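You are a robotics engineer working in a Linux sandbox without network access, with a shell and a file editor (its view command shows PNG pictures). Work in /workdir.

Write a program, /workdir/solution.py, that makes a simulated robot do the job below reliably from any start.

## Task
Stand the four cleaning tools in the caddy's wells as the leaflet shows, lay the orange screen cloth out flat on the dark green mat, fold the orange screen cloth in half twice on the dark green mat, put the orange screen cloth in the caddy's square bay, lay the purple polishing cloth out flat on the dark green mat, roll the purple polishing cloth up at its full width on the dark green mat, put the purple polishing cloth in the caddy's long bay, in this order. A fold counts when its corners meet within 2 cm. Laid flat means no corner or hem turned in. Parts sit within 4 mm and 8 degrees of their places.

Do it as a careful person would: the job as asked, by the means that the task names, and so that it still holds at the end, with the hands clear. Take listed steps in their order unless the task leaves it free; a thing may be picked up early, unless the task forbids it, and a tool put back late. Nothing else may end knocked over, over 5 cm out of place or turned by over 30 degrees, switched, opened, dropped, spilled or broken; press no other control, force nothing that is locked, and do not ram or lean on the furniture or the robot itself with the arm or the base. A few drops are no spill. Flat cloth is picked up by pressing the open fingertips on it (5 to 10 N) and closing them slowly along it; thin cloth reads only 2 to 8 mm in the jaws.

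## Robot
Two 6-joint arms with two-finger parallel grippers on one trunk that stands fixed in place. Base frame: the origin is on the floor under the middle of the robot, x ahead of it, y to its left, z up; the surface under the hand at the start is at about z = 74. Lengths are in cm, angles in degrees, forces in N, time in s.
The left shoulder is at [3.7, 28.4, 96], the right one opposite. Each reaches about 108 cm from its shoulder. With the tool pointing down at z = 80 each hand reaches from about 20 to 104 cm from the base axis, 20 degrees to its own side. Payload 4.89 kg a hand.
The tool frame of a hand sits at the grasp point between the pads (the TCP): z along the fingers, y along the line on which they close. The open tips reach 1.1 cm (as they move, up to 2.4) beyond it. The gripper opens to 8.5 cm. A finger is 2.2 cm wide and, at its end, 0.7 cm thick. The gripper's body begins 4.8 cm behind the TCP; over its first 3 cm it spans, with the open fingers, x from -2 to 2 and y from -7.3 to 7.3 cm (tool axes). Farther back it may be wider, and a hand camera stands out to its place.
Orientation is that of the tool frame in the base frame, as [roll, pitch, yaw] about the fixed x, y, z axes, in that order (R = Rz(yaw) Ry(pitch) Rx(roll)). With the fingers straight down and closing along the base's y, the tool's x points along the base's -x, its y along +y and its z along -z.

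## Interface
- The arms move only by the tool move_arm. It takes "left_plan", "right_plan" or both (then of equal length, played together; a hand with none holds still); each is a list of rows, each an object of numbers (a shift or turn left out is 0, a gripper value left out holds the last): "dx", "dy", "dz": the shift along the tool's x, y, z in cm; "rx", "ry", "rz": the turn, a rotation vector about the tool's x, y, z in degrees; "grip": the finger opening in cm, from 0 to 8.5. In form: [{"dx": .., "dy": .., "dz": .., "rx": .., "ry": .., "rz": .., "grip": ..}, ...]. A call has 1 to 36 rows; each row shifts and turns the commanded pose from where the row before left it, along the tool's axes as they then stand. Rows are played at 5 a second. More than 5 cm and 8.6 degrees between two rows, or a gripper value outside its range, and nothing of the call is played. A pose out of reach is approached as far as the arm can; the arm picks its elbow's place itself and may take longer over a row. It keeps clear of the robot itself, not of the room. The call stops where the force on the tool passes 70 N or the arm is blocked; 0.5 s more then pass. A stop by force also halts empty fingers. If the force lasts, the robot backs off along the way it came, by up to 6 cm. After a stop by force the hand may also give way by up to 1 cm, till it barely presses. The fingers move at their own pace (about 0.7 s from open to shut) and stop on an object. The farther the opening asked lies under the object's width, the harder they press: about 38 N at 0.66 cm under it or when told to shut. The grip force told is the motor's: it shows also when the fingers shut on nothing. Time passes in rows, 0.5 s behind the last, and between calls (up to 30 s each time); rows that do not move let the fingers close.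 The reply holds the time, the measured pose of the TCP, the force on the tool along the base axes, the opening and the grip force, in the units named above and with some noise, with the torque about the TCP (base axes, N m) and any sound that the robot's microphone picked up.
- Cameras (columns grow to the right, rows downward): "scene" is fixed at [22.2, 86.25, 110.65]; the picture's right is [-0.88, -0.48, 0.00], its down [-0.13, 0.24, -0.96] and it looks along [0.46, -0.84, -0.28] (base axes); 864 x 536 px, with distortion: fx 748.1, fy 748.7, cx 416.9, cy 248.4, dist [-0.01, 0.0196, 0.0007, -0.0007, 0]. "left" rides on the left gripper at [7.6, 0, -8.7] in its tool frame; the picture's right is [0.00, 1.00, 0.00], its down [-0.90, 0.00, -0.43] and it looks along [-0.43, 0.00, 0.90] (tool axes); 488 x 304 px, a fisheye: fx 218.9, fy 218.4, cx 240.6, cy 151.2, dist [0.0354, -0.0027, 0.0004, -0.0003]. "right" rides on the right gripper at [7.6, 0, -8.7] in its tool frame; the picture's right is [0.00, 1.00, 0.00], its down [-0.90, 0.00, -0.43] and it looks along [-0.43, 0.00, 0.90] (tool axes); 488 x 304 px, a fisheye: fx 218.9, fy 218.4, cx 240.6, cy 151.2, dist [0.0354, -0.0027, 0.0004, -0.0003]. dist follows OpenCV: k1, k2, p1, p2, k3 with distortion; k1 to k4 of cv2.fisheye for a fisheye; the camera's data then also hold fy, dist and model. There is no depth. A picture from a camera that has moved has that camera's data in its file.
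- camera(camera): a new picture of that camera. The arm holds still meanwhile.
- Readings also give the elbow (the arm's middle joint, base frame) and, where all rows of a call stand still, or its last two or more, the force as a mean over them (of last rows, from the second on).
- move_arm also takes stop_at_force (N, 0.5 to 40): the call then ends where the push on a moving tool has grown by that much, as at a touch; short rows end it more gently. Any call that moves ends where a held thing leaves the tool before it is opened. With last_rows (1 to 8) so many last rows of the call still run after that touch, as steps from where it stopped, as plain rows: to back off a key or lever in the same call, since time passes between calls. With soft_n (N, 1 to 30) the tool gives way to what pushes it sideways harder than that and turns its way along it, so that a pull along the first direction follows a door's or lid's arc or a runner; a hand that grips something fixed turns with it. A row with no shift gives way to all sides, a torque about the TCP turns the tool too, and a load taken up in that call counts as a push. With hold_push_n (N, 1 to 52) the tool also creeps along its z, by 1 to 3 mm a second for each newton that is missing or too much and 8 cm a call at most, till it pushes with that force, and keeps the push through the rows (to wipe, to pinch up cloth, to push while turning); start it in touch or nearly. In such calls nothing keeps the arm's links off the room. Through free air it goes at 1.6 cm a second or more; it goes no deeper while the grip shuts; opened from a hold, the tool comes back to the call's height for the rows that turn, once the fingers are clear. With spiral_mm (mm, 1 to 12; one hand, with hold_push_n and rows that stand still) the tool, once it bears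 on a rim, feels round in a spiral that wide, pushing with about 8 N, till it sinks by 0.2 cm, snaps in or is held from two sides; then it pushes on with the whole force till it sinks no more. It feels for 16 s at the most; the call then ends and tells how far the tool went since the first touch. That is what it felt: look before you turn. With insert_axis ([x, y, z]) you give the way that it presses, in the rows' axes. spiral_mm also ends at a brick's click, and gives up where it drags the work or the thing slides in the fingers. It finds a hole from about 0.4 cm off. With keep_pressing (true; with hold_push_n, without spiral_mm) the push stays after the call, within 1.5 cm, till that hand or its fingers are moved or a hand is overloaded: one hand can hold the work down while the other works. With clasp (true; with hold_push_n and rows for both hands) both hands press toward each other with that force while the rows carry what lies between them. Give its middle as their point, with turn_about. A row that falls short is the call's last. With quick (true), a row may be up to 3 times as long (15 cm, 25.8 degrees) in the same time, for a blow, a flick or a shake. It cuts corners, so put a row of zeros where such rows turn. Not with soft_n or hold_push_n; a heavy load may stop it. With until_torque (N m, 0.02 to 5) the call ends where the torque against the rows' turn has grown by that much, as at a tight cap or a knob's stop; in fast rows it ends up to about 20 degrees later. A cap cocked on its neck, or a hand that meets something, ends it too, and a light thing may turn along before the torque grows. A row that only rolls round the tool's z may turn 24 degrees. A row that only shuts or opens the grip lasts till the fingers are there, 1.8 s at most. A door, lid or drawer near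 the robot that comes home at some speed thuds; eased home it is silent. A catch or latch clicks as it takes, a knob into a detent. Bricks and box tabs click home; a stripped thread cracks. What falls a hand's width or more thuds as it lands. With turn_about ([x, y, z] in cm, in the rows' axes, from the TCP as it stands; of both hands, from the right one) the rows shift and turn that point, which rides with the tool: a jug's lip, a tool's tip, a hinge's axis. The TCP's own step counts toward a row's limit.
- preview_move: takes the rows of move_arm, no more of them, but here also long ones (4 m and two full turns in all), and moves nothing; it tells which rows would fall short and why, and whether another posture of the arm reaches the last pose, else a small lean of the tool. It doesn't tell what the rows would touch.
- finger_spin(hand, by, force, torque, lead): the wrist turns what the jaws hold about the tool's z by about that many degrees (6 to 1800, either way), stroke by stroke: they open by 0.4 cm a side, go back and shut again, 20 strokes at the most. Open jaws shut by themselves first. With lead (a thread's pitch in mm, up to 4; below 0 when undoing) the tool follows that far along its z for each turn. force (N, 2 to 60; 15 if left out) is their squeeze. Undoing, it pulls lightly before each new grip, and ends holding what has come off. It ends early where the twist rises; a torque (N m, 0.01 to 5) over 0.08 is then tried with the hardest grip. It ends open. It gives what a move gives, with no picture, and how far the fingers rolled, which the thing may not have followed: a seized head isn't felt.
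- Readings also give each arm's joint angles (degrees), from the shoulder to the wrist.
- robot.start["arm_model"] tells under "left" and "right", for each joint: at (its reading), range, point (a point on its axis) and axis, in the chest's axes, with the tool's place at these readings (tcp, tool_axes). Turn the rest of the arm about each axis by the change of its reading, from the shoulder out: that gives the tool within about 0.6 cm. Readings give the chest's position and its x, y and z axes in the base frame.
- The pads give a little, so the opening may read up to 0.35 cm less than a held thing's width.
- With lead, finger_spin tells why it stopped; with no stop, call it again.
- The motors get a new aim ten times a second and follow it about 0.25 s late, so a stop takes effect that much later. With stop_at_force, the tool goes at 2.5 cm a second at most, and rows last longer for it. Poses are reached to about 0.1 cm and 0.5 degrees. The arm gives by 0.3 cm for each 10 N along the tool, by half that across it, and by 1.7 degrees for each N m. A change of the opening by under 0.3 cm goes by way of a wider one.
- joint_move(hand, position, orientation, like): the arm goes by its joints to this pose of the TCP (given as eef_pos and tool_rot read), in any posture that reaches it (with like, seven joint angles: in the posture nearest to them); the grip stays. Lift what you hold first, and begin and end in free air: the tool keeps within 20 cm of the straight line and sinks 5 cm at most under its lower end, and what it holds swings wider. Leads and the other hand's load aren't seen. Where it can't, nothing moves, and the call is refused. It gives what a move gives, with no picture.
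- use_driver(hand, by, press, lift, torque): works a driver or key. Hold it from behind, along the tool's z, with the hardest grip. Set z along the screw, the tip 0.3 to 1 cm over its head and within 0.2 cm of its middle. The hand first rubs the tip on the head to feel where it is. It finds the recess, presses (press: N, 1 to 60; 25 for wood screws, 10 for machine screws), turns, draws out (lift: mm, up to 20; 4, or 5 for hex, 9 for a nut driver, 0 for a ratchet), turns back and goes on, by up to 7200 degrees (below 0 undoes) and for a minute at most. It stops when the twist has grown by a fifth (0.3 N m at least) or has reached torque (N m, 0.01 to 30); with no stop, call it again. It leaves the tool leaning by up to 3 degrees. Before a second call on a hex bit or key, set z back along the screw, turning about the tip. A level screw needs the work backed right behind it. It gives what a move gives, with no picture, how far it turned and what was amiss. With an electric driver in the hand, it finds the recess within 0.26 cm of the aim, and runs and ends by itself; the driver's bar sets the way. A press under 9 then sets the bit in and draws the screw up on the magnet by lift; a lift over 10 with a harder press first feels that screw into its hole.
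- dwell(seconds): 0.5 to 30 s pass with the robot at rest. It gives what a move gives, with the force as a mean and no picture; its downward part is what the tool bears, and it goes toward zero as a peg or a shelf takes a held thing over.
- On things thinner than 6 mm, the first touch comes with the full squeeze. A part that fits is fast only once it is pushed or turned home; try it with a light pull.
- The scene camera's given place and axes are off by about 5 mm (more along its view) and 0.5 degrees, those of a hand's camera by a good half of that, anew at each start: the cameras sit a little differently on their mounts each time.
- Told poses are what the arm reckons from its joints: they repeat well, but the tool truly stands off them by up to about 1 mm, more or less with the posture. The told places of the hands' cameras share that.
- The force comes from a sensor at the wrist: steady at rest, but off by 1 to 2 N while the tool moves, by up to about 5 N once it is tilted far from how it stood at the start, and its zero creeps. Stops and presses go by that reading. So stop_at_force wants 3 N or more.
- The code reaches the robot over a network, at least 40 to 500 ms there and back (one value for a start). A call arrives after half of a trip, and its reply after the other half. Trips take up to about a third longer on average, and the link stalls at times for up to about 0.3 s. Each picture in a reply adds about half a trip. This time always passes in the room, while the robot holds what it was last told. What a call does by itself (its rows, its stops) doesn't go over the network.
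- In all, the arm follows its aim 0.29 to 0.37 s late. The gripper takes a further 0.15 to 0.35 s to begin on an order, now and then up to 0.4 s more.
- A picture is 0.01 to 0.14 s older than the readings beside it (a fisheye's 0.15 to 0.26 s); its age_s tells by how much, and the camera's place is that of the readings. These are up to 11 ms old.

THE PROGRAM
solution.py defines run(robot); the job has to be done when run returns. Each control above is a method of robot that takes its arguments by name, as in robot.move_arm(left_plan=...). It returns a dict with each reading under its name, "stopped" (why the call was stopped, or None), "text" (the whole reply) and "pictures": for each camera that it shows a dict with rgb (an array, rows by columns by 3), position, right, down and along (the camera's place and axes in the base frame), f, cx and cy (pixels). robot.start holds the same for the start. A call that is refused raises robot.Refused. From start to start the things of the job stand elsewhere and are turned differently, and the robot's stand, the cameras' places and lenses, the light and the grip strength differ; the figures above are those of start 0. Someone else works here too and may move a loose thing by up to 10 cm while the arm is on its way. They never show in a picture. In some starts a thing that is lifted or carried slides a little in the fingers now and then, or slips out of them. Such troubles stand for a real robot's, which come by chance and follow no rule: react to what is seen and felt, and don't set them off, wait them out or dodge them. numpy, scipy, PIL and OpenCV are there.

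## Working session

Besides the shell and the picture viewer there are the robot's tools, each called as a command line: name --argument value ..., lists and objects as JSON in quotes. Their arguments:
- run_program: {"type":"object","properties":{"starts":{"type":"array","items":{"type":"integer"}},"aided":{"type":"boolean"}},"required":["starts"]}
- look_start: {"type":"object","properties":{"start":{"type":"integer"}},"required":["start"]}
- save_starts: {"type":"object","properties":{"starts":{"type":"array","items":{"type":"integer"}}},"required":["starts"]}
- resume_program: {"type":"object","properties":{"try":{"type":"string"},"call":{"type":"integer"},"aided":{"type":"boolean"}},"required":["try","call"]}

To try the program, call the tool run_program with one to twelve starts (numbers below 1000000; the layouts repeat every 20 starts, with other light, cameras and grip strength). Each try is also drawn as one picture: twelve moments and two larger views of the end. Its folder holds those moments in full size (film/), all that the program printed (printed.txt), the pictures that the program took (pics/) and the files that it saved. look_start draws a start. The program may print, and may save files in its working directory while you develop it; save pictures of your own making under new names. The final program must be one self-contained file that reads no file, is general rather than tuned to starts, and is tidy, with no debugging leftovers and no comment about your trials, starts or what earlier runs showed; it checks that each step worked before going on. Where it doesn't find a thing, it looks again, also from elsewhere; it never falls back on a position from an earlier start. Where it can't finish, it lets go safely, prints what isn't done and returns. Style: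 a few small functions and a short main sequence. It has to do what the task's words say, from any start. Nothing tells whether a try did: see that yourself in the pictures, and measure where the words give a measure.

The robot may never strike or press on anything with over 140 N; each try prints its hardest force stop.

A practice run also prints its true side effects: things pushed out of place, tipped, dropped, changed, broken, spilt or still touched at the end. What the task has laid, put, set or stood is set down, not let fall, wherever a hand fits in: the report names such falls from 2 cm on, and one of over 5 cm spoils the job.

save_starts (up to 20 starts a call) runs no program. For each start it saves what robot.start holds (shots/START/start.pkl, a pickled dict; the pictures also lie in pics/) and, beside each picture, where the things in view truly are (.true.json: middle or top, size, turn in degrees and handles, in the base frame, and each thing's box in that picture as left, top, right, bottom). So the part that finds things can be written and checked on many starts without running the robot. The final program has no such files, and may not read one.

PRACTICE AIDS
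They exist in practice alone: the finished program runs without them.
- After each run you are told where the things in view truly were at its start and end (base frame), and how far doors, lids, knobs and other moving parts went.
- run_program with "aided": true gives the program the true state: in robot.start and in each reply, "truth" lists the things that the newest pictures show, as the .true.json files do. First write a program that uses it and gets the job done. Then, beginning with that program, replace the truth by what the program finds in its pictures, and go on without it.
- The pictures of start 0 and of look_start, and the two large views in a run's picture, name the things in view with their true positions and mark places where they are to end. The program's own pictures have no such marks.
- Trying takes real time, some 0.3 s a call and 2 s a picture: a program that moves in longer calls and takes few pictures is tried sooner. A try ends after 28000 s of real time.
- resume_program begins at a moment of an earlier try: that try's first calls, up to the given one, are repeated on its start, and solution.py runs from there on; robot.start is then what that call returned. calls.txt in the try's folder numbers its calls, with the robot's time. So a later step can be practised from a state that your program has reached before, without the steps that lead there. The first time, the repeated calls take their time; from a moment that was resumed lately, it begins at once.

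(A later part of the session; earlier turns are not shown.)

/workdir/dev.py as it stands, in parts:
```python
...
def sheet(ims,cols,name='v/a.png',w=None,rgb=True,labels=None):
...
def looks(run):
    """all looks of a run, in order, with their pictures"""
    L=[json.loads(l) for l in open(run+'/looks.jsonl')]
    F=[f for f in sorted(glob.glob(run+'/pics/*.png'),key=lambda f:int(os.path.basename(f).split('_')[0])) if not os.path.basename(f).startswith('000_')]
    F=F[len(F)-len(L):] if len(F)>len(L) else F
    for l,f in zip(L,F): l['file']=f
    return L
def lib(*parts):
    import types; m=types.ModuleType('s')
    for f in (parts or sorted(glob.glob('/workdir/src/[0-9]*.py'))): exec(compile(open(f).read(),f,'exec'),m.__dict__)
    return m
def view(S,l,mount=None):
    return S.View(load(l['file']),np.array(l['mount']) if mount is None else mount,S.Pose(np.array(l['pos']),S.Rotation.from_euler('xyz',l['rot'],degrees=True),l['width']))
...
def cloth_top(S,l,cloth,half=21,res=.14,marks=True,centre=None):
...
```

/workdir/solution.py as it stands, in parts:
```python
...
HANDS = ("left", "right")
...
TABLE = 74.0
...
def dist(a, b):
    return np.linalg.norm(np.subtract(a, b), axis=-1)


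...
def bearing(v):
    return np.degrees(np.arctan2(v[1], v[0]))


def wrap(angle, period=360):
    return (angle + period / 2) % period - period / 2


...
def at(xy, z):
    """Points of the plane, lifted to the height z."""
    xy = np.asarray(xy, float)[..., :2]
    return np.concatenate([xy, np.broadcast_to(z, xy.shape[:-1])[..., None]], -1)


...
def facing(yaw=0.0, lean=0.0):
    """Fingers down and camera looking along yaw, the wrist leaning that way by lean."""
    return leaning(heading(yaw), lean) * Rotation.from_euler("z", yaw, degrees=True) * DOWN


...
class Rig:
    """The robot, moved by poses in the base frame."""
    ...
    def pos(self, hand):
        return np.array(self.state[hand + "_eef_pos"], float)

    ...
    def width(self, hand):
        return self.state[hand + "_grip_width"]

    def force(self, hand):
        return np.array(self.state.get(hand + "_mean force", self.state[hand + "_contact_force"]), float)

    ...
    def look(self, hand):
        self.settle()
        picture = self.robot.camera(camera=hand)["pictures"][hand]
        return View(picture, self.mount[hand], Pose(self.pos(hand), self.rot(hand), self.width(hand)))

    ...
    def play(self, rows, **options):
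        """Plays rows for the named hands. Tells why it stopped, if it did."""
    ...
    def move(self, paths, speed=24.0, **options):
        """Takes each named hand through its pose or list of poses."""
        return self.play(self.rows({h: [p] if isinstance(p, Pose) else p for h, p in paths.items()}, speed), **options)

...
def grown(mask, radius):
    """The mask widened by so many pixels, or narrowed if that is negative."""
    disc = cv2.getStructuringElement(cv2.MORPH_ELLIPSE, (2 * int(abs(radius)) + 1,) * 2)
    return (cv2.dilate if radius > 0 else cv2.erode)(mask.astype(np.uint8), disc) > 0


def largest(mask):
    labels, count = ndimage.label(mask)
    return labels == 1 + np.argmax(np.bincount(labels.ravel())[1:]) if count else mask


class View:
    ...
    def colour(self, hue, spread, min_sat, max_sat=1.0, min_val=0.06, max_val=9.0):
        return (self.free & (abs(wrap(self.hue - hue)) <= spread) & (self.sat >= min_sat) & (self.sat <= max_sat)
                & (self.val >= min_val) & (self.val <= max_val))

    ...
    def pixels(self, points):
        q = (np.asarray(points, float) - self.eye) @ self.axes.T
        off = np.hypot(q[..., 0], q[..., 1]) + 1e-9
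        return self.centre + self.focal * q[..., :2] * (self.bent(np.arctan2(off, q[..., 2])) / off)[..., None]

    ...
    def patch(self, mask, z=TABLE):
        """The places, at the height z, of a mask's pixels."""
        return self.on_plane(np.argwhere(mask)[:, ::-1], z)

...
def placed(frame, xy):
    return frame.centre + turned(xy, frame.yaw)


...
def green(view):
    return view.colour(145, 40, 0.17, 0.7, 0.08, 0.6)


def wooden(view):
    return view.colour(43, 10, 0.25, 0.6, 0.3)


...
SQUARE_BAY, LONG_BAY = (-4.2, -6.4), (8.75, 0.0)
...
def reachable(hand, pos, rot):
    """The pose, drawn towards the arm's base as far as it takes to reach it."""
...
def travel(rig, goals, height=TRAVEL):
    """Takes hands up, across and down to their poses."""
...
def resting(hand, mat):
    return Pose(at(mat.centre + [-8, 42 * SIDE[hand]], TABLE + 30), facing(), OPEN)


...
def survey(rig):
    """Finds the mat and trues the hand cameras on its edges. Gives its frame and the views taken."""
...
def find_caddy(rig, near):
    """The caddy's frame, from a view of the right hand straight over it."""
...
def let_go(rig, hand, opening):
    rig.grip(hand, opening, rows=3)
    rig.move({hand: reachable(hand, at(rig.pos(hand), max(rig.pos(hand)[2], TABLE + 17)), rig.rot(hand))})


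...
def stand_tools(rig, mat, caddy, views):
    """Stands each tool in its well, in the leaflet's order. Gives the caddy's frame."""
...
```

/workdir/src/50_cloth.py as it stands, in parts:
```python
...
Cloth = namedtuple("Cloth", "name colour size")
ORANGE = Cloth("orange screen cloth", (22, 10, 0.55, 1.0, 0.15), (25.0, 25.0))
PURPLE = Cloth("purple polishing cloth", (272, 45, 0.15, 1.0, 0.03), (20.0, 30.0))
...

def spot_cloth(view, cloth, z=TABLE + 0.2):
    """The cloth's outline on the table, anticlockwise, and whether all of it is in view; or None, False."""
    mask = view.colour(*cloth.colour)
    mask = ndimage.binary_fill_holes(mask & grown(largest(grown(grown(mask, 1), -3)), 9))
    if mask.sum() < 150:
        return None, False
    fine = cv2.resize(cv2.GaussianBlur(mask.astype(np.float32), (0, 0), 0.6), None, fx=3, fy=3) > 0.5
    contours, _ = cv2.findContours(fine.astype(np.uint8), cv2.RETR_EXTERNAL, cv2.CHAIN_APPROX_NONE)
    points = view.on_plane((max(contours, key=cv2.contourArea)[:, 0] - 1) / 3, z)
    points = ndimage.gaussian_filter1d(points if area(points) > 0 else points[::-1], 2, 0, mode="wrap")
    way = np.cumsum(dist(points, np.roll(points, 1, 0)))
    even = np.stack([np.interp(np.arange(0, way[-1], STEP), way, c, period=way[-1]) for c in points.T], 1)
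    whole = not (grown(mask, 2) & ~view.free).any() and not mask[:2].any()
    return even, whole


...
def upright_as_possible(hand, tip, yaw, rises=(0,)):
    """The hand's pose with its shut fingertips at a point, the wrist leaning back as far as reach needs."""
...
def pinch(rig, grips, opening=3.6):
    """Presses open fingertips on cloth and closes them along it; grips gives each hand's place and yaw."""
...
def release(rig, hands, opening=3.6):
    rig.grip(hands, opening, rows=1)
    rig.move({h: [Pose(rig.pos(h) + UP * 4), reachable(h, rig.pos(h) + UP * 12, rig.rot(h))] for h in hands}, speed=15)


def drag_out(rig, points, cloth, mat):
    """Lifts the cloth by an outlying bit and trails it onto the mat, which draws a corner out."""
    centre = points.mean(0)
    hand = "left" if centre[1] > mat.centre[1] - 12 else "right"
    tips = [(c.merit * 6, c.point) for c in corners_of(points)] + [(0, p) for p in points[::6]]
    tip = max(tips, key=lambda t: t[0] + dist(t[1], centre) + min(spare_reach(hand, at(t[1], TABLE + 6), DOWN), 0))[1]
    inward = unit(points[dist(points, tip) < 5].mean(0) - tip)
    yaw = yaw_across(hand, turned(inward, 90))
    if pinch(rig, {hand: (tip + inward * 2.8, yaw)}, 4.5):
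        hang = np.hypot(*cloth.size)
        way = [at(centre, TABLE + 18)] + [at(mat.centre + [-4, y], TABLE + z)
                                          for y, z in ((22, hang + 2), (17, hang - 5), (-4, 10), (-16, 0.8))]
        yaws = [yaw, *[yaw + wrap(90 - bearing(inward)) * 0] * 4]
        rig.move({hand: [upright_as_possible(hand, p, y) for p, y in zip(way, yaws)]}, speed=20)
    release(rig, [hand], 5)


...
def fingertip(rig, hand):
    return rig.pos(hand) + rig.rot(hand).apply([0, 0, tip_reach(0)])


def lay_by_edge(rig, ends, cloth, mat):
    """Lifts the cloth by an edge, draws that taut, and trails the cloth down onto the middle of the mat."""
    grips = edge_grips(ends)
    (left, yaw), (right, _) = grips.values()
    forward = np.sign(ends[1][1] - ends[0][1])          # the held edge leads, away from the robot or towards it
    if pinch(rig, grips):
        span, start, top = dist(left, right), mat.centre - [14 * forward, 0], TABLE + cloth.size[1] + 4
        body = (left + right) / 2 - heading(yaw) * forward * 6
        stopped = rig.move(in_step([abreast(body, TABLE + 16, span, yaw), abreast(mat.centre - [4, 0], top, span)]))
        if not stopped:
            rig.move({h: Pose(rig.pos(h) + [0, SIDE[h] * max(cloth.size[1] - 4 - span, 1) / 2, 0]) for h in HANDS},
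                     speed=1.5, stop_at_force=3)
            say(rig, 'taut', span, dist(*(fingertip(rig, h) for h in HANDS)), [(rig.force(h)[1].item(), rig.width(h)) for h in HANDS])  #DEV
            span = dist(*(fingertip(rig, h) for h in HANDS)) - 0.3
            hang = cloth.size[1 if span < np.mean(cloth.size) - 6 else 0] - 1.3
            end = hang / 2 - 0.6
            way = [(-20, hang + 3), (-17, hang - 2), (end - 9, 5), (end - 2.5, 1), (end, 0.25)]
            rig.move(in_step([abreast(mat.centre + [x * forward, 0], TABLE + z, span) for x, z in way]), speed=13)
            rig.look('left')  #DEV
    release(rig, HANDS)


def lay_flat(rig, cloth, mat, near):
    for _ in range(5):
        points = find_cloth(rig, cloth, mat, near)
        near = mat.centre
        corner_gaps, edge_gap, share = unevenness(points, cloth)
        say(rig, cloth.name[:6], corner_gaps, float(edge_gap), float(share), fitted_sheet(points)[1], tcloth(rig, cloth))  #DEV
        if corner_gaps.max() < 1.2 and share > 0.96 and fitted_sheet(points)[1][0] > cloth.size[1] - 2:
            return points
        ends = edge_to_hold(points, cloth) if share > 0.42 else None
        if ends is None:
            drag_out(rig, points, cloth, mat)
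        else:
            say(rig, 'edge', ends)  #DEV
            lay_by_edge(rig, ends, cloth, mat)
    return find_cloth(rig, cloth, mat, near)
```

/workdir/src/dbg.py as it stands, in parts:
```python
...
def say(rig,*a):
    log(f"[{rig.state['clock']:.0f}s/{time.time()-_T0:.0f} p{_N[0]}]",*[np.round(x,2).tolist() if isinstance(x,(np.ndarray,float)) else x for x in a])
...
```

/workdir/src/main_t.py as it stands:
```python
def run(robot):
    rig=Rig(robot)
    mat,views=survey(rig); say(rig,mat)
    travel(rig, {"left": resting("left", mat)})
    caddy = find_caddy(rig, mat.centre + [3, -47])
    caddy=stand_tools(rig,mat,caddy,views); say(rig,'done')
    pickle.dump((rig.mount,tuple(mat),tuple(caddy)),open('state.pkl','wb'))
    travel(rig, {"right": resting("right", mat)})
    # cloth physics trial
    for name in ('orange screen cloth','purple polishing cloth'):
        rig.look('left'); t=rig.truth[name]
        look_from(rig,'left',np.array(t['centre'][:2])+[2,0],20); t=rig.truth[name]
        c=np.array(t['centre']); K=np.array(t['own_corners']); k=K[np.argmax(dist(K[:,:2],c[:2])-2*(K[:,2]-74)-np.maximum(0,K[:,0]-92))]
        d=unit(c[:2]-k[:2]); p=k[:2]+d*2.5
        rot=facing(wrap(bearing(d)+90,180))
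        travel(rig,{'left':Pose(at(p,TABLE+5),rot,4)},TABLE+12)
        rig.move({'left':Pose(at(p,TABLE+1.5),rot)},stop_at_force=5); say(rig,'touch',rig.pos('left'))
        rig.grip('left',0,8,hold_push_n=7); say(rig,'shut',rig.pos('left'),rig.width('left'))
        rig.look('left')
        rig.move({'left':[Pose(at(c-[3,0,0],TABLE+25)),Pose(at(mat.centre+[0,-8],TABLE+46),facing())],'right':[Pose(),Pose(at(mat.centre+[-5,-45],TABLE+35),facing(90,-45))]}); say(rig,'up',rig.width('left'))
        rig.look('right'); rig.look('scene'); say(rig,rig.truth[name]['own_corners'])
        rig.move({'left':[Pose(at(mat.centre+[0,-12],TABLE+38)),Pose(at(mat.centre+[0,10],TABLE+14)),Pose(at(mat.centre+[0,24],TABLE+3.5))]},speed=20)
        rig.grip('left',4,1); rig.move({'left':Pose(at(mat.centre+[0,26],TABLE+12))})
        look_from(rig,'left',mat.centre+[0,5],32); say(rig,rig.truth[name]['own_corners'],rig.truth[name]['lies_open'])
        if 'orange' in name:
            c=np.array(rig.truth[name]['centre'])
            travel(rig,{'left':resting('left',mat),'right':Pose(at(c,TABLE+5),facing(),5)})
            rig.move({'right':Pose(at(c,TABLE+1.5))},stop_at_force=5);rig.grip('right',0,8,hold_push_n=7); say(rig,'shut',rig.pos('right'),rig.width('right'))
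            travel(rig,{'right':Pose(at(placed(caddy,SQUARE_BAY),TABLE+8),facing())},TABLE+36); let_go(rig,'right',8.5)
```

View /workdir/v/a.png

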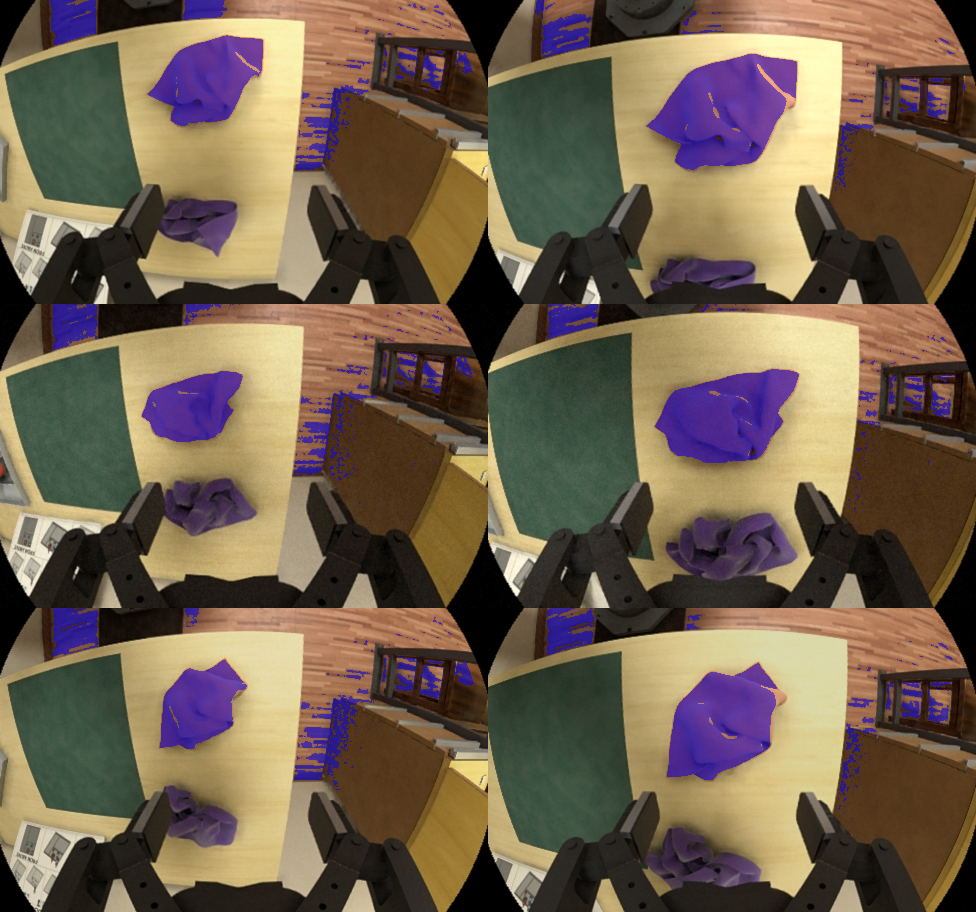

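```bash
cd /workdir && python3 - <<'E'
import re
s=open('src/50_cloth.py').read()
s=s.replace('(22, 10, 0.55, 1.0, 0.15)','(23, 8, 0.35, 1.0, 0.12)')
s=s.replace('''def spot_cloth(view, cloth, z=TABLE + 0.2):
    """The cloth's outline on the table, anticlockwise, and whether all of it is in view; or None, False."""
    mask = view.colour(*cloth.colour)
''','''def table_top(view):
    """Where the picture shows the table and what lies on it."""
    seen = view.patch(largest(grown(grown(wooden(view) | green(view), 2), -4)))
    mask = np.zeros(view.free.shape, np.uint8)
    if len(seen):
        hull = cv2.convexHull(seen.astype(np.float32))[:, 0]
        border = np.linspace(hull, np.roll(hull, -1, 0), 30, axis=1).reshape(-1, 2)
        cv2.fillPoly(mask, [view.pixels(at(border, TABLE)).astype(np.int32)], 1)
    return mask > 0


def spot_cloth(view, cloth, z=TABLE + 0.2):
    """The cloth's outline on the table, anticlockwise, and whether all of it is in view; or None, False."""
    mask = view.colour(*cloth.colour) & table_top(view)
''')
s=s.replace('''        yaws = [yaw, *[yaw + wrap(90 - bearing(inward)) * 0] * 4]
        rig.move({hand: [upright_as_possible(hand, p, y) for p, y in zip(way, yaws)]}, speed=20)
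''','''        rig.move({hand: [upright_as_possible(hand, p, yaw) for p in way]}, speed=20)
''')
s=s.replace('''            rig.look('left')  #DEV
    release(rig, HANDS)
''','''            rig.look('left'); rig.look('scene')  #DEV
            rig.play({h: [{"dz": 0.002, "grip": g} for g in [0] * 3 + np.linspace(0, 3.8, 8).tolist()] + [{}] * 3
                      for h in HANDS}, hold_push_n=4)
            say(rig, 'spread', [(rig.pos(h)[2].item(), rig.force(h)[2].item(), rig.width(h)) for h in grips])  #DEV
    release(rig, HANDS, 3.8)
''')
s=s.replace('''            span = dist(*(fingertip(rig, h) for h in HANDS)) - 0.3
''','''            rig.look('scene')  #DEV
            span = dist(*(fingertip(rig, h) for h in HANDS)) - 0.3
''')
open('src/50_cloth.py','w').write(s)
open('src/main_t.py','w').write('''def run(robot):
    rig=Rig(robot)
    mat,views=survey(rig); say(rig,mat)
    travel(rig, {"left": resting("left", mat)})
    caddy = find_caddy(rig, mat.centre + [3, -47])
    caddy=stand_tools(rig,mat,caddy,views); say(rig,'TOOLS done')
    pickle.dump((rig.mount,tuple(mat),tuple(caddy)),open('state.pkl','wb'))
    P=lay_flat(rig,ORANGE,mat,mat.centre+[-7,33])
    c=P.mean(0)
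    travel(rig,{'left':resting('left',mat)})
    pinch(rig,{'right':(c,0)},6)
    travel(rig,{'right':reachable('right',at(placed(caddy,SQUARE_BAY),TABLE+8),facing())},TABLE+30); let_go(rig,'right',8.5)
    P=lay_flat(rig,PURPLE,mat,mat.centre+[16,32])
''')
E
cat > b.sh <<'E'
cd /workdir; cat src/[0-9]*.py src/dbg.py src/${1:-main_t}.py > solution.py; python3 -c "import ast;ast.parse(open('/workdir/solution.py').read())"
E
sh b.sh; cat > t1.py <<'E'
from dev import *
S=lib()
ims=[]
for run in ['runs/006_start0','runs/006_start4','runs/006_start9']:
    L=looks(run)
    for l in [x for x in L if x['hand']=='left' and x['by'][0] in('run','look_from') and x['clock']>150][:2]:
        ims.append(cloth_top(S,l,S.ORANGE))
sheet(ims,6,w=200)
E
python3 t1.py
```

```text
(no output)
```

View /workdir/v/a.png

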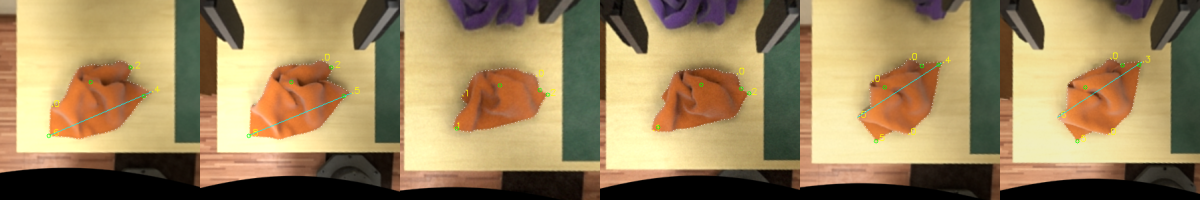

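```bash
cd /workdir && python3 - <<'E'
s=open('src/50_cloth.py').read()
s=s.replace('''    for _ in range(5):
        points = find_cloth''','''    for tries in range(4):
        points = find_cloth''').replace("if share > 0.42 else None","if tries and share > 0.42 else None")
open('src/50_cloth.py','w').write(s)
E
sh b.sh
```

```text
(no output)
```

run_program --starts '[0,4,8,10]' --aided true

```text
start 0: the program ran to its end; ended at 506 s after 239 calls; force stops 1, the hardest at 70 N; side effects: none; picture: runs/007_start0/film.png
truly, at the start (base frame, cm): cleaning caddy middle [68.2, -45.0, 75.7], turned 48.0 degrees; swab tube middle [59.6, -15.4, 78.2], turned -163.0 degrees; screen cleaner bottle middle [75.0, 1.6, 80.2], turned -169.0 degrees; keyboard brush middle [66.7, -21.4, 80.0], turned -119.0 degrees; air blower middle [75.6, -7.4, 80.3], turned 142.0 degrees; orange screen cloth middle [55.5, 38.3, 75.9], its own corners [[58.2, 39.1, 74.1], [61.3, 30.7, 74.1], [55.3, 28.0, 77.8], [46.9, 48.0, 74.2]], 31% lying open; dark green mat top [64.8, 2.0, 74.0], turned -90.0 degrees; caddy's square bay top [70.1, -52.5, 74.4], turned 48.0 degrees; purple polishing cloth middle [86.5, 33.8, 75.8], its own corners [[82.1, 31.4, 74.1], [86.7, 22.9, 74.1], [93.9, 29.3, 74.3], [84.5, 34.3, 78.7]], 28% lying open
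truly, at the end (base frame, cm): cleaning caddy middle [68.1, -44.8, 75.7], turned 47.0 degrees; swab tube middle [59.9, -45.7, 78.6], turned -170.0 degrees; screen cleaner bottle middle [52.1, -43.7, 80.6], turned -167.0 degrees; keyboard brush middle [65.4, -39.7, 80.4], turned -119.0 degrees; air blower middle [58.1, -38.2, 80.7], turned -174.0 degrees; orange screen cloth middle [56.1, 38.5, 75.7], its own corners [[58.2, 39.1, 74.1], [60.2, 29.9, 74.1], [58.4, 27.9, 74.8], [48.9, 47.9, 74.1]], 28% lying open; dark green mat top [64.8, 2.0, 74.0], turned -90.0 degrees; caddy's square bay top [69.9, -52.2, 74.4], turned 47.0 degrees; purple polishing cloth middle [86.5, 35.2, 75.5], its own corners [[81.8, 30.9, 74.1], [87.9, 23.2, 74.2], [93.9, 30.5, 74.5], [86.9, 51.2, 74.3]], 38% lying open; caddy's long bay top [74.0, -38.4, 74.4], turned 47.0 degrees

start 4: the program ran to its end; ended at 510 s after 237 calls; force stops 1, the hardest at 71 N; side effects: none; picture: runs/007_start4/film.png
truly, at the start (base frame, cm): cleaning caddy middle [78.3, -47.0, 75.7], turned 3.0 degrees; swab tube middle [59.9, -19.0, 78.2], turned -124.0 degrees; screen cleaner bottle middle [65.7, -10.1, 80.2], turned -139.0 degrees; keyboard brush middle [60.9, -28.4, 80.0], turned -51.0 degrees; air blower middle [78.0, -5.3, 80.3], turned -49.0 degrees; orange screen cloth middle [64.0, 30.2, 76.1], its own corners [[66.3, 29.8, 74.1], [65.4, 21.4, 74.1], [64.4, 19.7, 74.1], [57.3, 38.8, 74.1]], 26% lying open; dark green mat top [69.8, -3.0, 74.0], turned -90.0 degrees; caddy's square bay top [74.5, -53.6, 74.4], turned 3.0 degrees; purple polishing cloth middle [85.0, 31.0, 75.8], its own corners [[81.0, 29.3, 74.1], [84.3, 19.6, 74.1], [89.9, 25.6, 76.0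], [88.1, 40.0, 74.1]], 29% lying open; caddy's long bay top [87.1, -46.5, 74.4], turned 3.0 degrees
truly, at the end (base frame, cm): cleaning caddy middle [78.3, -47.0, 75.7], turned 3.0 degrees; swab tube middle [71.8, -41.9, 78.6], turned -124.0 degrees; screen cleaner bottle middle [67.7, -35.3, 80.6], turned -138.0 degrees; keyboard brush middle [80.0, -41.4, 80.4], turned -51.0 degrees; air blower middle [75.7, -35.3, 80.7], turned -49.0 degrees; orange screen cloth middle [64.0, 30.7, 75.9], its own corners [[66.3, 29.8, 74.1], [62.1, 21.8, 74.1], [63.5, 20.1, 74.6], [59.4, 40.9, 74.2]], 24% lying open; dark green mat top [69.8, -3.0, 74.0], turned -90.0 degrees; caddy's square bay top [74.5, -53.6, 74.4], turned 3.0 degrees; purple polishing cloth middle [85.6, 31.3, 75.7], its own corners [[80.6, 29.5, 74.1], [86.4, 19.0, 74.1], [90.7, 26.5, 75.2], [88.4, 40.7, 74.1]], 28% lying open; caddy's long bay top [87.1, -46.5, 74.4], turned 3.0 degrees

start 8: the program ran to its end; ended at 516 s after 237 calls; force stops 0; side effects: none; picture: runs/007_start8/film.png
truly, at the start (base frame, cm): cleaning caddy middle [62.7, -36.7, 75.7], turned -172.0 degrees; swab tube middle [76.2, -16.3, 78.2], turned -56.0 degrees; screen cleaner bottle middle [64.4, 6.5, 80.2], turned 0.0 degrees; keyboard brush middle [62.3, -14.1, 80.0], turned -79.0 degrees; air blower middle [47.6, -10.6, 80.3], turned -88.0 degrees; orange screen cloth middle [55.4, 34.0, 76.3], its own corners [[57.3, 34.7, 74.1], [61.0, 27.7, 74.1], [52.3, 24.3, 74.1], [53.4, 41.4, 74.1]], 22% lying open; dark green mat top [59.8, 7.0, 74.0], turned -90.0 degrees; caddy's square bay top [66.0, -29.8, 74.4], turned -172.0 degrees; purple polishing cloth middle [78.5, 41.3, 75.8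], its own corners [[74.4, 37.8, 74.1], [80.7, 29.9, 74.3], [85.7, 36.6, 74.3], [78.2, 52.3, 74.1]], 31% lying open; caddy's long bay top [54.0, -37.9, 74.4], turned -172.0 degrees; leaflet middle [93.1, -23.1, 87.3], turned -81.0 degrees
truly, at the end (base frame, cm): cleaning caddy middle [62.7, -36.7, 75.7], turned -172.0 degrees; swab tube middle [69.6, -41.2, 78.6], turned -56.0 degrees; screen cleaner bottle middle [74.3, -47.6, 80.6], turned 0.0 degrees; keyboard brush middle [61.4, -42.4, 80.4], turned -79.0 degrees; air blower middle [66.3, -48.2, 80.7], turned -88.0 degrees; orange screen cloth middle [56.4, 34.0, 76.0], its own corners [[59.4, 32.5, 74.6], [61.0, 27.8, 74.1], [51.9, 25.9, 75.0], [55.5, 40.0, 74.5]], 22% lying open; dark green mat top [59.8, 7.0, 74.0], turned -90.0 degrees; caddy's square bay top [66.0, -29.8, 74.4], turned -172.0 degrees; purple polishing cloth middle [78.3, 41.1, 75.8], its own corners [[73.3, 37.1, 74.1], [80.1, 30.4, 74.1], [85.9, 36.2, 74.1], [76.1, 53.5, 75.2]], 29% lying open; caddy's long bay top [54.0, -37.9, 74.4], turned -172.0 degrees

start 10: the program ran to its end; ended at 479 s after 250 calls; force stops 1, the hardest at 70 N; side effects: none; picture: runs/007_start10/film.png
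truly, at the start (base frame, cm): cleaning caddy middle [77.5, -52.0, 75.7], turned 75.0 degrees; swab tube middle [74.0, -17.6, 78.2], turned 89.0 degrees; screen cleaner bottle middle [67.9, -13.0, 80.2], turned -8.0 degrees; keyboard brush middle [74.0, -29.0, 80.0], turned -90.0 degrees; air blower middle [83.9, -13.8, 80.3], turned 35.0 degrees; orange screen cloth middle [63.6, 32.0, 76.2], its own corners [[64.7, 33.2, 74.1], [67.5, 25.5, 74.1], [67.2, 22.1, 77.2], [54.8, 38.3, 74.1]], 24% lying open; dark green mat top [69.8, -3.0, 74.0], turned -90.0 degrees; caddy's square bay top [82.6, -57.7, 74.4], turned 75.0 degrees; purple polishing cloth middle [84.3, 31.5, 75.6], its own corners [[77.8, 29.9, 74.1], [80.9, 20.4, 76.2], [88.5, 22.2, 74.3], [94.4, 39.7, 74.1]], 36% lying open; caddy's long bay top [79.8, -43.6, 74.4], turned 75.0 degrees
truly, at the end (base frame, cm): cleaning caddy middle [77.5, -52.0, 75.7], turned 75.0 degrees; swab tube middle [70.7, -56.6, 78.6], turned 90.0 degrees; screen cleaner bottle middle [62.9, -58.4, 80.6], turned -7.0 degrees; keyboard brush middle [72.7, -48.7, 80.4], turned -89.0 degrees; air blower middle [65.6, -50.9, 80.7], turned 45.0 degrees; orange screen cloth middle [63.7, 33.0, 75.8], its own corners [[64.7, 33.1, 74.1], [65.5, 24.8, 74.1], [67.1, 21.2, 74.5], [54.0, 40.1, 74.2]], 23% lying open; dark green mat top [69.8, -3.0, 74.0], turned -90.0 degrees; caddy's square bay top [82.6, -57.7, 74.4], turned 75.0 degrees; purple polishing cloth middle [84.6, 32.2, 75.4], its own corners [[77.8, 29.9, 74.1], [81.6, 19.0, 74.1], [91.5, 23.6, 74.1], [94.8, 44.0, 74.1]], 40% lying open; caddy's long bay top [79.8, -43.6, 74.4], turned 75.0 degrees
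```

```bash
cd /workdir; for d in runs/007*; do echo $d; sed -n '/TOOLS done/,$p' $d/log.txt | cut -c1-230; done
```

```text
runs/007_start0
[228s/253 p35] TOOLS done
[232s/256 p36] orange [7.15, 11.79, 11.22, 7.01] 7.92 0.36 [14.23, 18.03] TRUE sides [14.4  9.   7.5 22. ] z [0.1 0.1 3.8 0.2] top 5.6 open 0.31
[238s/263 p36] touch [(76.37, 2.4)]
[242s/272 p36] pinched [(76.64, 7.59, 0.21)]
[261s/288 p38] orange [6.86, 11.42, 9.18, 6.07] 7.99 0.36 [16.69, 15.16] TRUE sides [13.2  9.   7.  22.7] z [0.1 0.1 2.1 0.6] top 5.6 open 0.31
[267s/296 p38] touch [(76.39, 2.2)]
[278s/323 p38] pinched [(76.61, 7.12, 0.53)]
[297s/339 p40] orange [8.27, 10.7, 10.4, 7.01] 7.52 0.34 [16.5, 14.15] TRUE sides [12.6  9.   7.5 21.6] z [0.1 0.1 0.9 0.3] top 5.1 open 0.3
[304s/346 p40] touch [(76.33, 2.0)]
[308s/356 p40] pinched [(76.54, 7.59, 0.24)]
[328s/374 p42] orange [7.2, 11.28, 9.4, 7.12] 7.92 0.33 [14.92, 14.36] TRUE sides [12.7  9.   5.3 21.6] z [0.1 0.1 0.2 0.1] top 5.2 open 0.29
[335s/380 p42] touch [(76.35, 2.1)]
[340s/391 p42] pinched [(76.6, 7.45, 0.24)]
   TXT 365.4 right hand out of reach, approached as far as the arm can: row 17 (row 17: the arm would meet the other arm; short by 0.5 cm and 0.0 degrees)
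   TXT 366.4 right hand out of reach, approached as far as the arm can: row 1 (row 1: the arm would meet the other arm; short by 3.7 cm and 1.0 degrees)
   TXT 367.5 right hand out of reach, approached as far as the arm can: row 1 (row 1: the arm would meet the other arm; short by 0.8 cm and 0.0 degrees)
[368s/414 p44] touch [(90.2, 1.0)]
   TXT 368.6 right hand out of reach, approached as far as the arm can: row 1 (row 1: the arm would meet the robot's body; short by 0.0 cm and 0.0 degrees)
[369s/415 p44] pinched [(90.11, 1.5, 5.98)]
   STOP 370.0 stopped in row 4 (left hand): the force on the tool passed its limit at 70 N (the readings are from after the stop); the commanded pose is now the measured one
   TXT 370.0 right hand out of reach, approached as far as the arm can: row 3 (row 3: joint 3 at its end (1 is at the shoulder); short by 3.1 cm and 0.0 degrees)
   TXT 370.0 stops so far: 1, the hardest at 70 N
   TXT 372.3 stops so far: 1, the hardest at 70 N
   TXT 373.3 stops so far: 1, the hardest at 70 N
   TXT 378.2 stops so far: 1, the hardest at 70 N
[379s/423 p45] purple [8.27, 9.36, 6.74, 7.62] 6.77 0.41 [13.89, 17.17] TRUE sides [ 5.9  9.7  9.6 11.5] z [0.1 0.1 0.3 4.7] top 5.1 open 0.28
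   TXT 382.1 stops so far: 1, the hardest at 70 N
   TXT 383.6 stops so far: 1, the hardest at 70 N
   TXT 385.7 stops so far: 1, the hardest at 70 N
[386s/430 p45] touch [(76.4, 2.1)]
   TXT 390.1 stops so far: 1, the hardest at 70 N
[390s/440 p45] pinched [(76.63, 7.16, 0.17)]
   TXT 397.0 stops so far: 1, the hardest at 70 N
   TXT 398.2 stops so far: 1, the hardest at 70 N
   TXT 400.1 stops so far: 1, the hardest at 70 N
   TXT 403.0 stops so far: 1, the hardest at 70 N
   TXT 407.7 stops so far: 1, the hardest at 70 N
[409s/456 p47] purple [6.71, 8.6, 8.45, 9.12] 6.81 0.41 [15.08, 17.71] TRUE sides [ 7.1  9.6 10.6 11.2] z [0.1 0.1 0.1 4. ] top 4.6 open 0.3
   TXT 411.3 stops so far: 1, the hardest at 70 N
   TXT 412.8 stops so far: 1, the hardest at 70 N
   TXT 414.9 stops so far: 1, the hardest at 70 N
[415s/461 p47] touch [(76.4, 1.6)]
   TXT 425.4 stops so far: 1, the hardest at 70 N
[425s/482 p47] pinched [(76.61, 7.01, 0.45)]
   TXT 432.0 stops so far: 1, the hardest at 70 N
   TXT 433.5 stops so far: 1, the hardest at 70 N
   TXT 435.4 stops so far: 1, the hardest at 70 N
   TXT 438.0 stops so far: 1, the hardest at 70 N
   TXT 442.7 stops so far: 1, the hardest at 70 N
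[444s/497 p49] purple [6.61, 8.12, 7.42, 9.64] 6.9 0.41 [15.23, 17.91] TRUE sides [ 8.1  9.6 11.2  9.8] z [0.1 0.1 0.1 2.8] top 5.1 open 0.31
   TXT 446.0 stops so far: 1, the hardest at 70 N
   TXT 447.5 stops so far: 1, the hardest at 70 N
   TXT 449.6 stops so far: 1, the hardest at 70 N
[450s/503 p49] touch [(76.4, 2.4)]
   TXT 454.9 stops so far: 1, the hardest at 70 N
[455s/514 p49] pinched [(76.66, 7.18, 0.28)]
   TXT 461.5 stops so far: 1, the hardest at 70 N
   TXT 463.0 stops so far: 1, the hardest at 70 N
   TXT 464.9 stops so far: 1, the hardest at 70 N
   TXT 467.1 stops so far: 1, the hardest at 70 N
   TXT 471.8 stops so far: 1, the hardest at 70 N
[473s/530 p51] purple [7.39, 6.87, 9.09, 5.33] 6.35 0.5 [13.33, 23.69] TRUE sides [20.9  9.8  7.9 22. ] z [0.1 0.2 0.6 0.1] top 5.2 open 0.36
   TXT 476.8 stops so far: 1, the hardest at 70 N
   TXT 478.3 stops so far: 1, the hardest at 70 N
   TXT 480.4 stops so far: 1, the hardest at 70 N
[480s/536 p51] touch [(76.37, 2.4)]
   TXT 485.4 stops so far: 1, the hardest at 70 N
[485s/547 p51] pinched [(76.58, 7.03, 0.21)]
   TXT 492.3 stops so far: 1, the hardest at 70 N
   TXT 493.8 stops so far: 1, the hardest at 70 N
   TXT 495.7 stops so far: 1, the hardest at 70 N
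   TXT 499.8 stops so far: 1, the hardest at 70 N
   TXT 504.4 stops so far: 1, the hardest at 70 N
runs/007_start10
[177s/191 p35] TOOLS done
[180s/194 p36] orange [7.02, 13.08, 9.5, 7.11] 9.56 0.28 [14.36, 15.3] TRUE sides [11.1  8.2  4.6 20.6] z [0.1 0.1 3.2 0.1] top 5.9 open 0.24
[186s/199 p36] touch [(76.32, 1.9)]
[192s/211 p36] pinched [(76.57, 7.23, 0.87)]
[208s/227 p38] orange [8.08, 13.89, 10.05, 6.17] 9.34 0.26 [14.51, 13.39] TRUE sides [11.2  8.3  4.2 22. ] z [0.1 0.1 0.3 0.1] top 5.7 open 0.23
[213s/235 p38] touch [(77.24, 0.6)]
[223s/263 p38] pinched [(76.69, 6.45, 0.63)]
[239s/279 p40] orange [7.74, 9.34, 11.71, 11.91] 8.15 0.27 [10.8, 19.53] TRUE sides [11.8  8.2  4.1 22. ] z [0.1 0.1 0.1 0.1] top 5.2 open 0.23
[244s/284 p40] touch [(76.32, 1.9)]
[250s/295 p40] pinched [(76.54, 7.5, 0.39)]
[266s/312 p42] orange [7.91, 8.94, 11.77, 11.14] 8.27 0.28 [11.12, 18.18] TRUE sides [12.9  8.2  4.1 22.8] z [0.1 0.1 0.1 0.7] top 5.2 open 0.24
[272s/318 p42] touch [(76.32, 2.1)]
[278s/330 p42] pinched [(76.53, 7.24, 0.27)]
   TXT 303.6 right hand out of reach, approached as far as the arm can: row 17 (row 17: the arm would meet the other arm; short by 2.3 cm and 0.0 degrees)
   TXT 304.5 right hand out of reach, approached as far as the arm can: row 1 (row 1: the arm would meet the other arm; short by 4.0 cm and 1.0 degrees)
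   TXT 305.4 right hand out of reach, approached as far as the arm can: row 1 (row 1: the arm would meet the other arm; short by 0.8 cm and 0.0 degrees)
[305s/352 p44] touch [(90.53, -0.6)]
   TXT 306.4 right hand out of reach, approached as far as the arm can: row 1 (row 1: the arm would meet the robot's body; short by 0.0 cm and 0.0 degrees)
[306s/352 p44] pinched [(90.33, -0.2, 6.0)]
   TXT 307.9 right hand out of reach, approached as far as the arm can: row 3 (row 3: joint 3 at its end (1 is at the shoulder); short by 2.4 cm and 0.0 degrees)
   STOP 310.8 stopped in row 1 (right hand): the force on the tool passed its limit at 70 N (the readings are from after the stop) (hand on the other arm); the commanded pose is now the measured one
   TXT 310.8 stops so far: 1, the hardest at 70 N
   TXT 312.3 stops so far: 1, the hardest at 70 N
   TXT 316.5 stops so far: 1, the hardest at 70 N
[318s/361 p45] purple [8.43, 5.72, 9.31, 7.06] 6.55 0.49 [15.61, 21.26] TRUE sides [19.3 10.2  8.  18.5] z [0.1 2.2 0.3 0.1] top 5.9 open 0.36
   TXT 319.6 stops so far: 1, the hardest at 70 N
   TXT 320.9 stops so far: 1, the hardest at 70 N
   TXT 322.9 stops so far: 1, the hardest at 70 N
[323s/366 p45] touch [(76.36, 1.5)]
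   TXT 329.2 stops so far: 1, the hardest at 70 N
[329s/379 p45] pinched [(76.59, 7.1, 0.24)]
   TXT 335.8 stops so far: 1, the hardest at 70 N
   TXT 337.1 stops so far: 1, the hardest at 70 N
   TXT 338.8 stops so far: 1, the hardest at 70 N
   TXT 341.2 stops so far: 1, the hardest at 70 N
   TXT 345.4 stops so far: 1, the hardest at 70 N
[347s/395 p47] purple [6.41, 7.55, 7.19, 8.66] 5.86 0.46 [19.46, 15.47] TRUE sides [19.8 10.2  8.  18.6] z [0.1 2.2 0.3 0.1] top 5.9 open 0.35
[347s/395 p47] edge [[88.68, 22.36], [94.26, 38.38]]
   TXT 351.6 stops so far: 1, the hardest at 70 N
   TXT 353.1 stops so far: 1, the hardest at 70 N
   TXT 354.4 stops so far: 1, the hardest at 70 N
[354s/404 p47] touch [(77.98, -0.6), (77.48, -0.7)]
   TXT 365.3 stops so far: 1, the hardest at 70 N
[365s/435 p47] pinched [(76.64, 6.11, 0.51), (76.44, 4.82, 0.0)]
   TXT 368.1 stops so far: 1, the hardest at 70 N
   TXT 370.7 stops so far: 1, the hardest at 70 N
   TXT 375.3 stops so far: 1, the hardest at 70 N
   TXT 379.5 stops so far: 1, the hardest at 70 N
[381s/455 p49] purple [7.66, 5.8, 8.05, 7.35] 6.17 0.5 [15.89, 20.65] TRUE sides [20.8 10.2  9.3 18.8] z [0.1 2.2 0.1 0.2] top 5.7 open 0.37
[381s/455 p49] edge [[89.48, 23.39], [95.22, 40.55]]
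   TXT 385.7 stops so far: 1, the hardest at 70 N
   TXT 387.9 stops so far: 1, the hardest at 70 N
   TXT 389.0 stops so far: 1, the hardest at 70 N
[389s/461 p49] touch [(78.33, 0.0), (77.52, -0.3)]
   TXT 394.2 right hand out of reach, approached as far as the arm can: row 8 (row 8: joint 3 at its end (1 is at the shoulder); short by 0.0 cm and 0.0 degrees)
   TXT 394.2 stops so far: 1, the hardest at 70 N
[394s/471 p49] pinched [(76.59, 4.53, 1.89), (76.6, 3.11, 1.89)]
   TXT 397.7 stops so far: 1, the hardest at 70 N
   TXT 403.0 stops so far: 1, the hardest at 70 N
[403s/477 p49] taut 12.7 26.12 [(0.6, 3.6), (-0.3, 3.63)]
   TXT 408.8 stops so far: 1, the hardest at 70 N
   TXT 416.1 stops so far: 1, the hardest at 70 N
[416s/488 p52] spread [(76.28, 3.15, 3.84), (76.29, 3.79, 3.84)]
   TXT 417.0 stops so far: 1, the hardest at 70 N
   TXT 418.7 stops so far: 1, the hardest at 70 N
   TXT 421.8 stops so far: 1, the hardest at 70 N
   TXT 426.1 stops so far: 1, the hardest at 70 N
[427s/496 p54] purple [7.86, 5.98, 7.47, 7.07] 6.4 0.49 [15.29, 20.84] TRUE sides [20.7 10.2  9.6 18. ] z [0.1 2.2 0.1 0.2] top 5.7 open 0.37
[427s/496 p54] edge [[81.28, 19.83], [95.22, 40.46]]
   TXT 432.1 stops so far: 1, the hardest at 70 N
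   TXT 433.4 stops so far: 1, the hardest at 70 N
   TXT 435.1 stops so far: 1, the hardest at 70 N
[435s/504 p54] touch [(77.13, 0.3), (77.09, -0.3)]
   TXT 446.8 stops so far: 1, the hardest at 70 N
[447s/533 p54] pinched [(76.58, 6.61, 0.57), (76.84, 7.24, 0.33)]
   TXT 451.3 stops so far: 1, the hardest at 70 N
   TXT 454.2 stops so far: 1, the hardest at 70 N
[454s/539 p54] taut 19.49 26.1 [(-0.5, 3.57), (0.1, 3.63)]
   TXT 459.9 stops so far: 1, the hardest at 70 N
   TXT 467.4 stops so far: 1, the hardest at 70 N
[467s/550 p57] spread [(76.28, 3.57, 3.81), (76.31, 3.5, 3.84)]
   TXT 468.3 stops so far: 1, the hardest at 70 N
   TXT 470.1 stops so far: 1, the hardest at 70 N
   TXT 473.0 stops so far: 1, the hardest at 70 N
   TXT 477.2 stops so far: 1, the hardest at 70 N
runs/007_start4
[199s/208 p35] TOOLS done
[203s/213 p36] orange [8.18, 9.21, 10.91, 10.0] 7.83 0.3 [11.62, 18.43] TRUE sides [12.7  8.4  2.  20.4] z [0.1 0.1 0.1 0.1] top 5.5 open 0.26
[211s/221 p36] touch [(76.43, 2.9)]
[221s/243 p36] pinched [(76.7, 7.08, 0.84)]
[240s/260 p38] orange [7.25, 13.3, 9.59, 6.42] 9.32 0.28 [15.37, 14.11] TRUE sides [12.7  8.8  2.9 20.8] z [0.1 0.1 1.2 0.1] top 5.7 open 0.24
[247s/266 p38] touch [(76.21, 1.9)]
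[252s/277 p38] pinched [(76.45, 7.37, 0.25)]
[271s/292 p40] orange [7.86, 10.34, 10.95, 10.75] 7.82 0.29 [11.65, 18.64] TRUE sides [14.   8.7  1.9 21.8] z [0.1 0.1 0.3 0.1] top 5.3 open 0.25
[278s/299 p40] touch [(76.22, 1.9)]
[284s/311 p40] pinched [(76.42, 7.43, 0.32)]
[303s/328 p42] orange [9.71, 10.47, 10.21, 10.76] 7.81 0.29 [12.05, 16.59] TRUE sides [12.8  8.9  1.6 21.1] z [0.1 0.1 0.1 0.3] top 5.3 open 0.25
[311s/336 p42] touch [(76.47, 4.0)]
[321s/361 p42] pinched [(76.68, 7.09, 0.68)]
   TXT 347.7 right hand out of reach, approached as far as the arm can: row 17 (row 17: the arm would meet the other arm; short by 0.7 cm and 0.0 degrees)
   TXT 348.8 right hand out of reach, approached as far as the arm can: row 1 (row 1: the arm would meet the other arm; short by 3.8 cm and 1.0 degrees)
   TXT 349.9 right hand out of reach, approached as far as the arm can: row 1 (row 1: the arm would meet the other arm; short by 0.8 cm and 0.0 degrees)
[350s/386 p44] touch [(90.08, -0.2)]
   TXT 351.0 right hand out of reach, approached as far as the arm can: row 1 (row 1: the arm would meet the robot's body; short by 0.0 cm and 0.0 degrees)
[351s/387 p44] pinched [(89.94, 0.3, 6.0)]
   STOP 352.7 stopped in row 4 (left hand): the force on the tool passed its limit at 71 N (the readings are from after the stop) (hand on the other arm); the commanded pose is now the measured one
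   TXT 352.7 right hand out of reach, approached as far as the arm can: row 3 (row 3: joint 3 at its end (1 is at the shoulder); short by 2.4 cm and 0.0 degrees)
   TXT 352.7 stops so far: 1, the hardest at 71 N
   TXT 354.8 stops so far: 1, the hardest at 71 N
   TXT 355.9 stops so far: 1, the hardest at 71 N
   TXT 360.6 stops so far: 1, the hardest at 71 N
[362s/396 p45] purple [7.92, 7.29, 6.53, 9.99] 6.99 0.4 [12.68, 20.22] TRUE sides [12.8 10.2  8.4 14.6] z [0.1 0.1 2.  0.1] top 5.2 open 0.29
   TXT 365.9 stops so far: 1, the hardest at 71 N
   TXT 367.5 stops so far: 1, the hardest at 71 N
   TXT 369.6 stops so far: 1, the hardest at 71 N
[370s/404 p45] touch [(76.46, 2.7)]
   TXT 378.7 stops so far: 1, the hardest at 71 N
[379s/430 p45] pinched [(76.71, 7.01, 0.72)]
   TXT 385.2 stops so far: 1, the hardest at 71 N
   TXT 386.5 stops so far: 1, the hardest at 71 N
   TXT 388.4 stops so far: 1, the hardest at 71 N
   TXT 392.5 stops so far: 1, the hardest at 71 N
   TXT 397.6 stops so far: 1, the hardest at 71 N
[399s/449 p47] purple [9.98, 6.98, 5.72, 10.77] 7.07 0.39 [14.06, 19.84] TRUE sides [13.3 10.3  9.5 14.3] z [0.1 0.1 1.6 0.1] top 5.1 open 0.28
   TXT 402.9 stops so far: 1, the hardest at 71 N
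   TXT 404.4 stops so far: 1, the hardest at 71 N
   TXT 406.5 stops so far: 1, the hardest at 71 N
[406s/456 p47] touch [(76.45, 2.7)]
   TXT 416.6 stops so far: 1, the hardest at 71 N
[417s/477 p47] pinched [(76.74, 7.36, 0.76)]
   TXT 424.1 stops so far: 1, the hardest at 71 N
   TXT 426.5 stops so far: 1, the hardest at 71 N
   TXT 428.4 stops so far: 1, the hardest at 71 N
   TXT 432.5 stops so far: 1, the hardest at 71 N
   TXT 437.4 stops so far: 1, the hardest at 71 N
[439s/494 p49] purple [10.06, 6.87, 5.86, 10.74] 7.75 0.39 [15.4, 18.62] TRUE sides [14.  10.3  9.5 14.9] z [0.1 0.1 1.4 0.1] top 5.1 open 0.28
   TXT 442.5 stops so far: 1, the hardest at 71 N
   TXT 444.0 stops so far: 1, the hardest at 71 N
   TXT 446.2 stops so far: 1, the hardest at 71 N
[446s/502 p49] touch [(76.47, 2.7)]
   TXT 455.3 stops so far: 1, the hardest at 71 N
[455s/523 p49] pinched [(76.7, 7.25, 0.84)]
   TXT 462.9 stops so far: 1, the hardest at 71 N
   TXT 465.3 stops so far: 1, the hardest at 71 N
   TXT 467.2 stops so far: 1, the hardest at 71 N
   TXT 471.1 stops so far: 1, the hardest at 71 N
   TXT 476.1 stops so far: 1, the hardest at 71 N
[477s/544 p51] purple [9.75, 7.3, 5.82, 10.78] 7.69 0.37 [14.52, 18.12] TRUE sides [13.6 10.3  9.5 14.4] z [0.1 0.1 1.5 0.1] top 5.2 open 0.27
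   TXT 481.3 stops so far: 1, the hardest at 71 N
   TXT 482.9 stops so far: 1, the hardest at 71 N
   TXT 484.9 stops so far: 1, the hardest at 71 N
[485s/553 p51] touch [(76.6, 2.3)]
   TXT 489.6 stops so far: 1, the hardest at 71 N
[490s/564 p51] pinched [(76.81, 6.98, 0.76)]
   TXT 496.1 stops so far: 1, the hardest at 71 N
   TXT 497.6 stops so far: 1, the hardest at 71 N
   TXT 499.5 stops so far: 1, the hardest at 71 N
   TXT 503.6 stops so far: 1, the hardest at 71 N
   TXT 508.5 stops so far: 1, the hardest at 71 N
runs/007_start8
[207s/207 p35] TOOLS done
[211s/211 p36] orange [11.69, 8.48, 10.36, 9.47] 8.22 0.24 [10.42, 15.88] TRUE sides [ 7.8  7.9  9.3 17.1] z [0.1 0.1 0.1 0.1] top 5.8 open 0.22
[219s/220 p36] touch [(76.34, 2.5)]
[225s/235 p36] pinched [(76.56, 7.15, 0.23)]
[245s/253 p38] orange [11.62, 7.55, 10.26, 9.6] 8.21 0.24 [9.59, 15.86] TRUE sides [ 7.8  7.8  9.4 17.7] z [0.1 0.1 1.3 0.1] top 5.7 open 0.21
[252s/261 p38] touch [(77.11, 2.6)]
[258s/276 p38] pinched [(76.65, 5.65, 0.84)]
[277s/293 p40] orange [11.53, 7.7, 10.02, 9.67] 8.09 0.23 [9.9, 15.23] TRUE sides [ 7.4  7.7  9.2 17.8] z [0.1 0.1 1.2 0.1] top 5.7 open 0.21
[284s/302 p40] touch [(76.37, 1.9)]
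[289s/315 p40] pinched [(76.6, 7.27, 0.76)]
[308s/333 p42] orange [11.55, 7.91, 9.7, 9.74] 8.1 0.23 [10.04, 15.05] TRUE sides [ 5.8  7.6  9.  16.5] z [0.1 0.1 1.1 0.1] top 5.9 open 0.21
[315s/341 p42] touch [(76.39, 3.0)]
[320s/353 p42] pinched [(76.64, 7.45, 0.4)]
[349s/383 p44] touch [(76.81, 1.6)]
[355s/404 p44] pinched [(77.41, 7.77, 1.28)]
   TXT 357.0 right hand out of reach, approached as far as the arm can: row 4 (row 4: joint 3 at its end (1 is at the shoulder); short by 0.9 cm and 0.0 degrees)
[366s/418 p45] purple [6.82, 8.85, 8.29, 6.84] 7.55 0.41 [15.17, 17.97] TRUE sides [15.  10.1  8.4 17.4] z [0.1 0.3 0.3 0.1] top 5.2 open 0.31
[374s/428 p45] touch [(76.44, 2.6)]
[384s/459 p45] pinched [(76.67, 7.2, 0.76)]
[406s/477 p47] purple [6.84, 10.0, 8.35, 6.64] 7.07 0.41 [14.83, 19.1] TRUE sides [16.   9.5  7.5 17.5] z [0.1 0.1 0.1 0.1] top 5.2 open 0.3
[414s/486 p47] touch [(76.37, 1.4)]
[421s/502 p47] pinched [(76.55, 7.08, 0.23)]
[442s/518 p49] purple [5.65, 9.93, 8.22, 6.63] 7.08 0.41 [14.94, 19.1] TRUE sides [18.3  9.5  7.2 19.4] z [0.1 0.1 0.1 0.1] top 5.2 open 0.31
[450s/524 p49] touch [(76.33, 2.1)]
[456s/538 p49] pinched [(76.56, 6.99, 0.27)]
[478s/556 p51] purple [6.64, 9.99, 8.11, 7.87] 7.07 0.39 [13.99, 19.04] TRUE sides [17.7  9.5  7.4 19.5] z [0.1 0.1 0.1 0.6] top 5.3 open 0.3
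[485s/564 p51] touch [(76.37, 1.5)]
[495s/589 p51] pinched [(76.59, 6.95, 0.63)]
```

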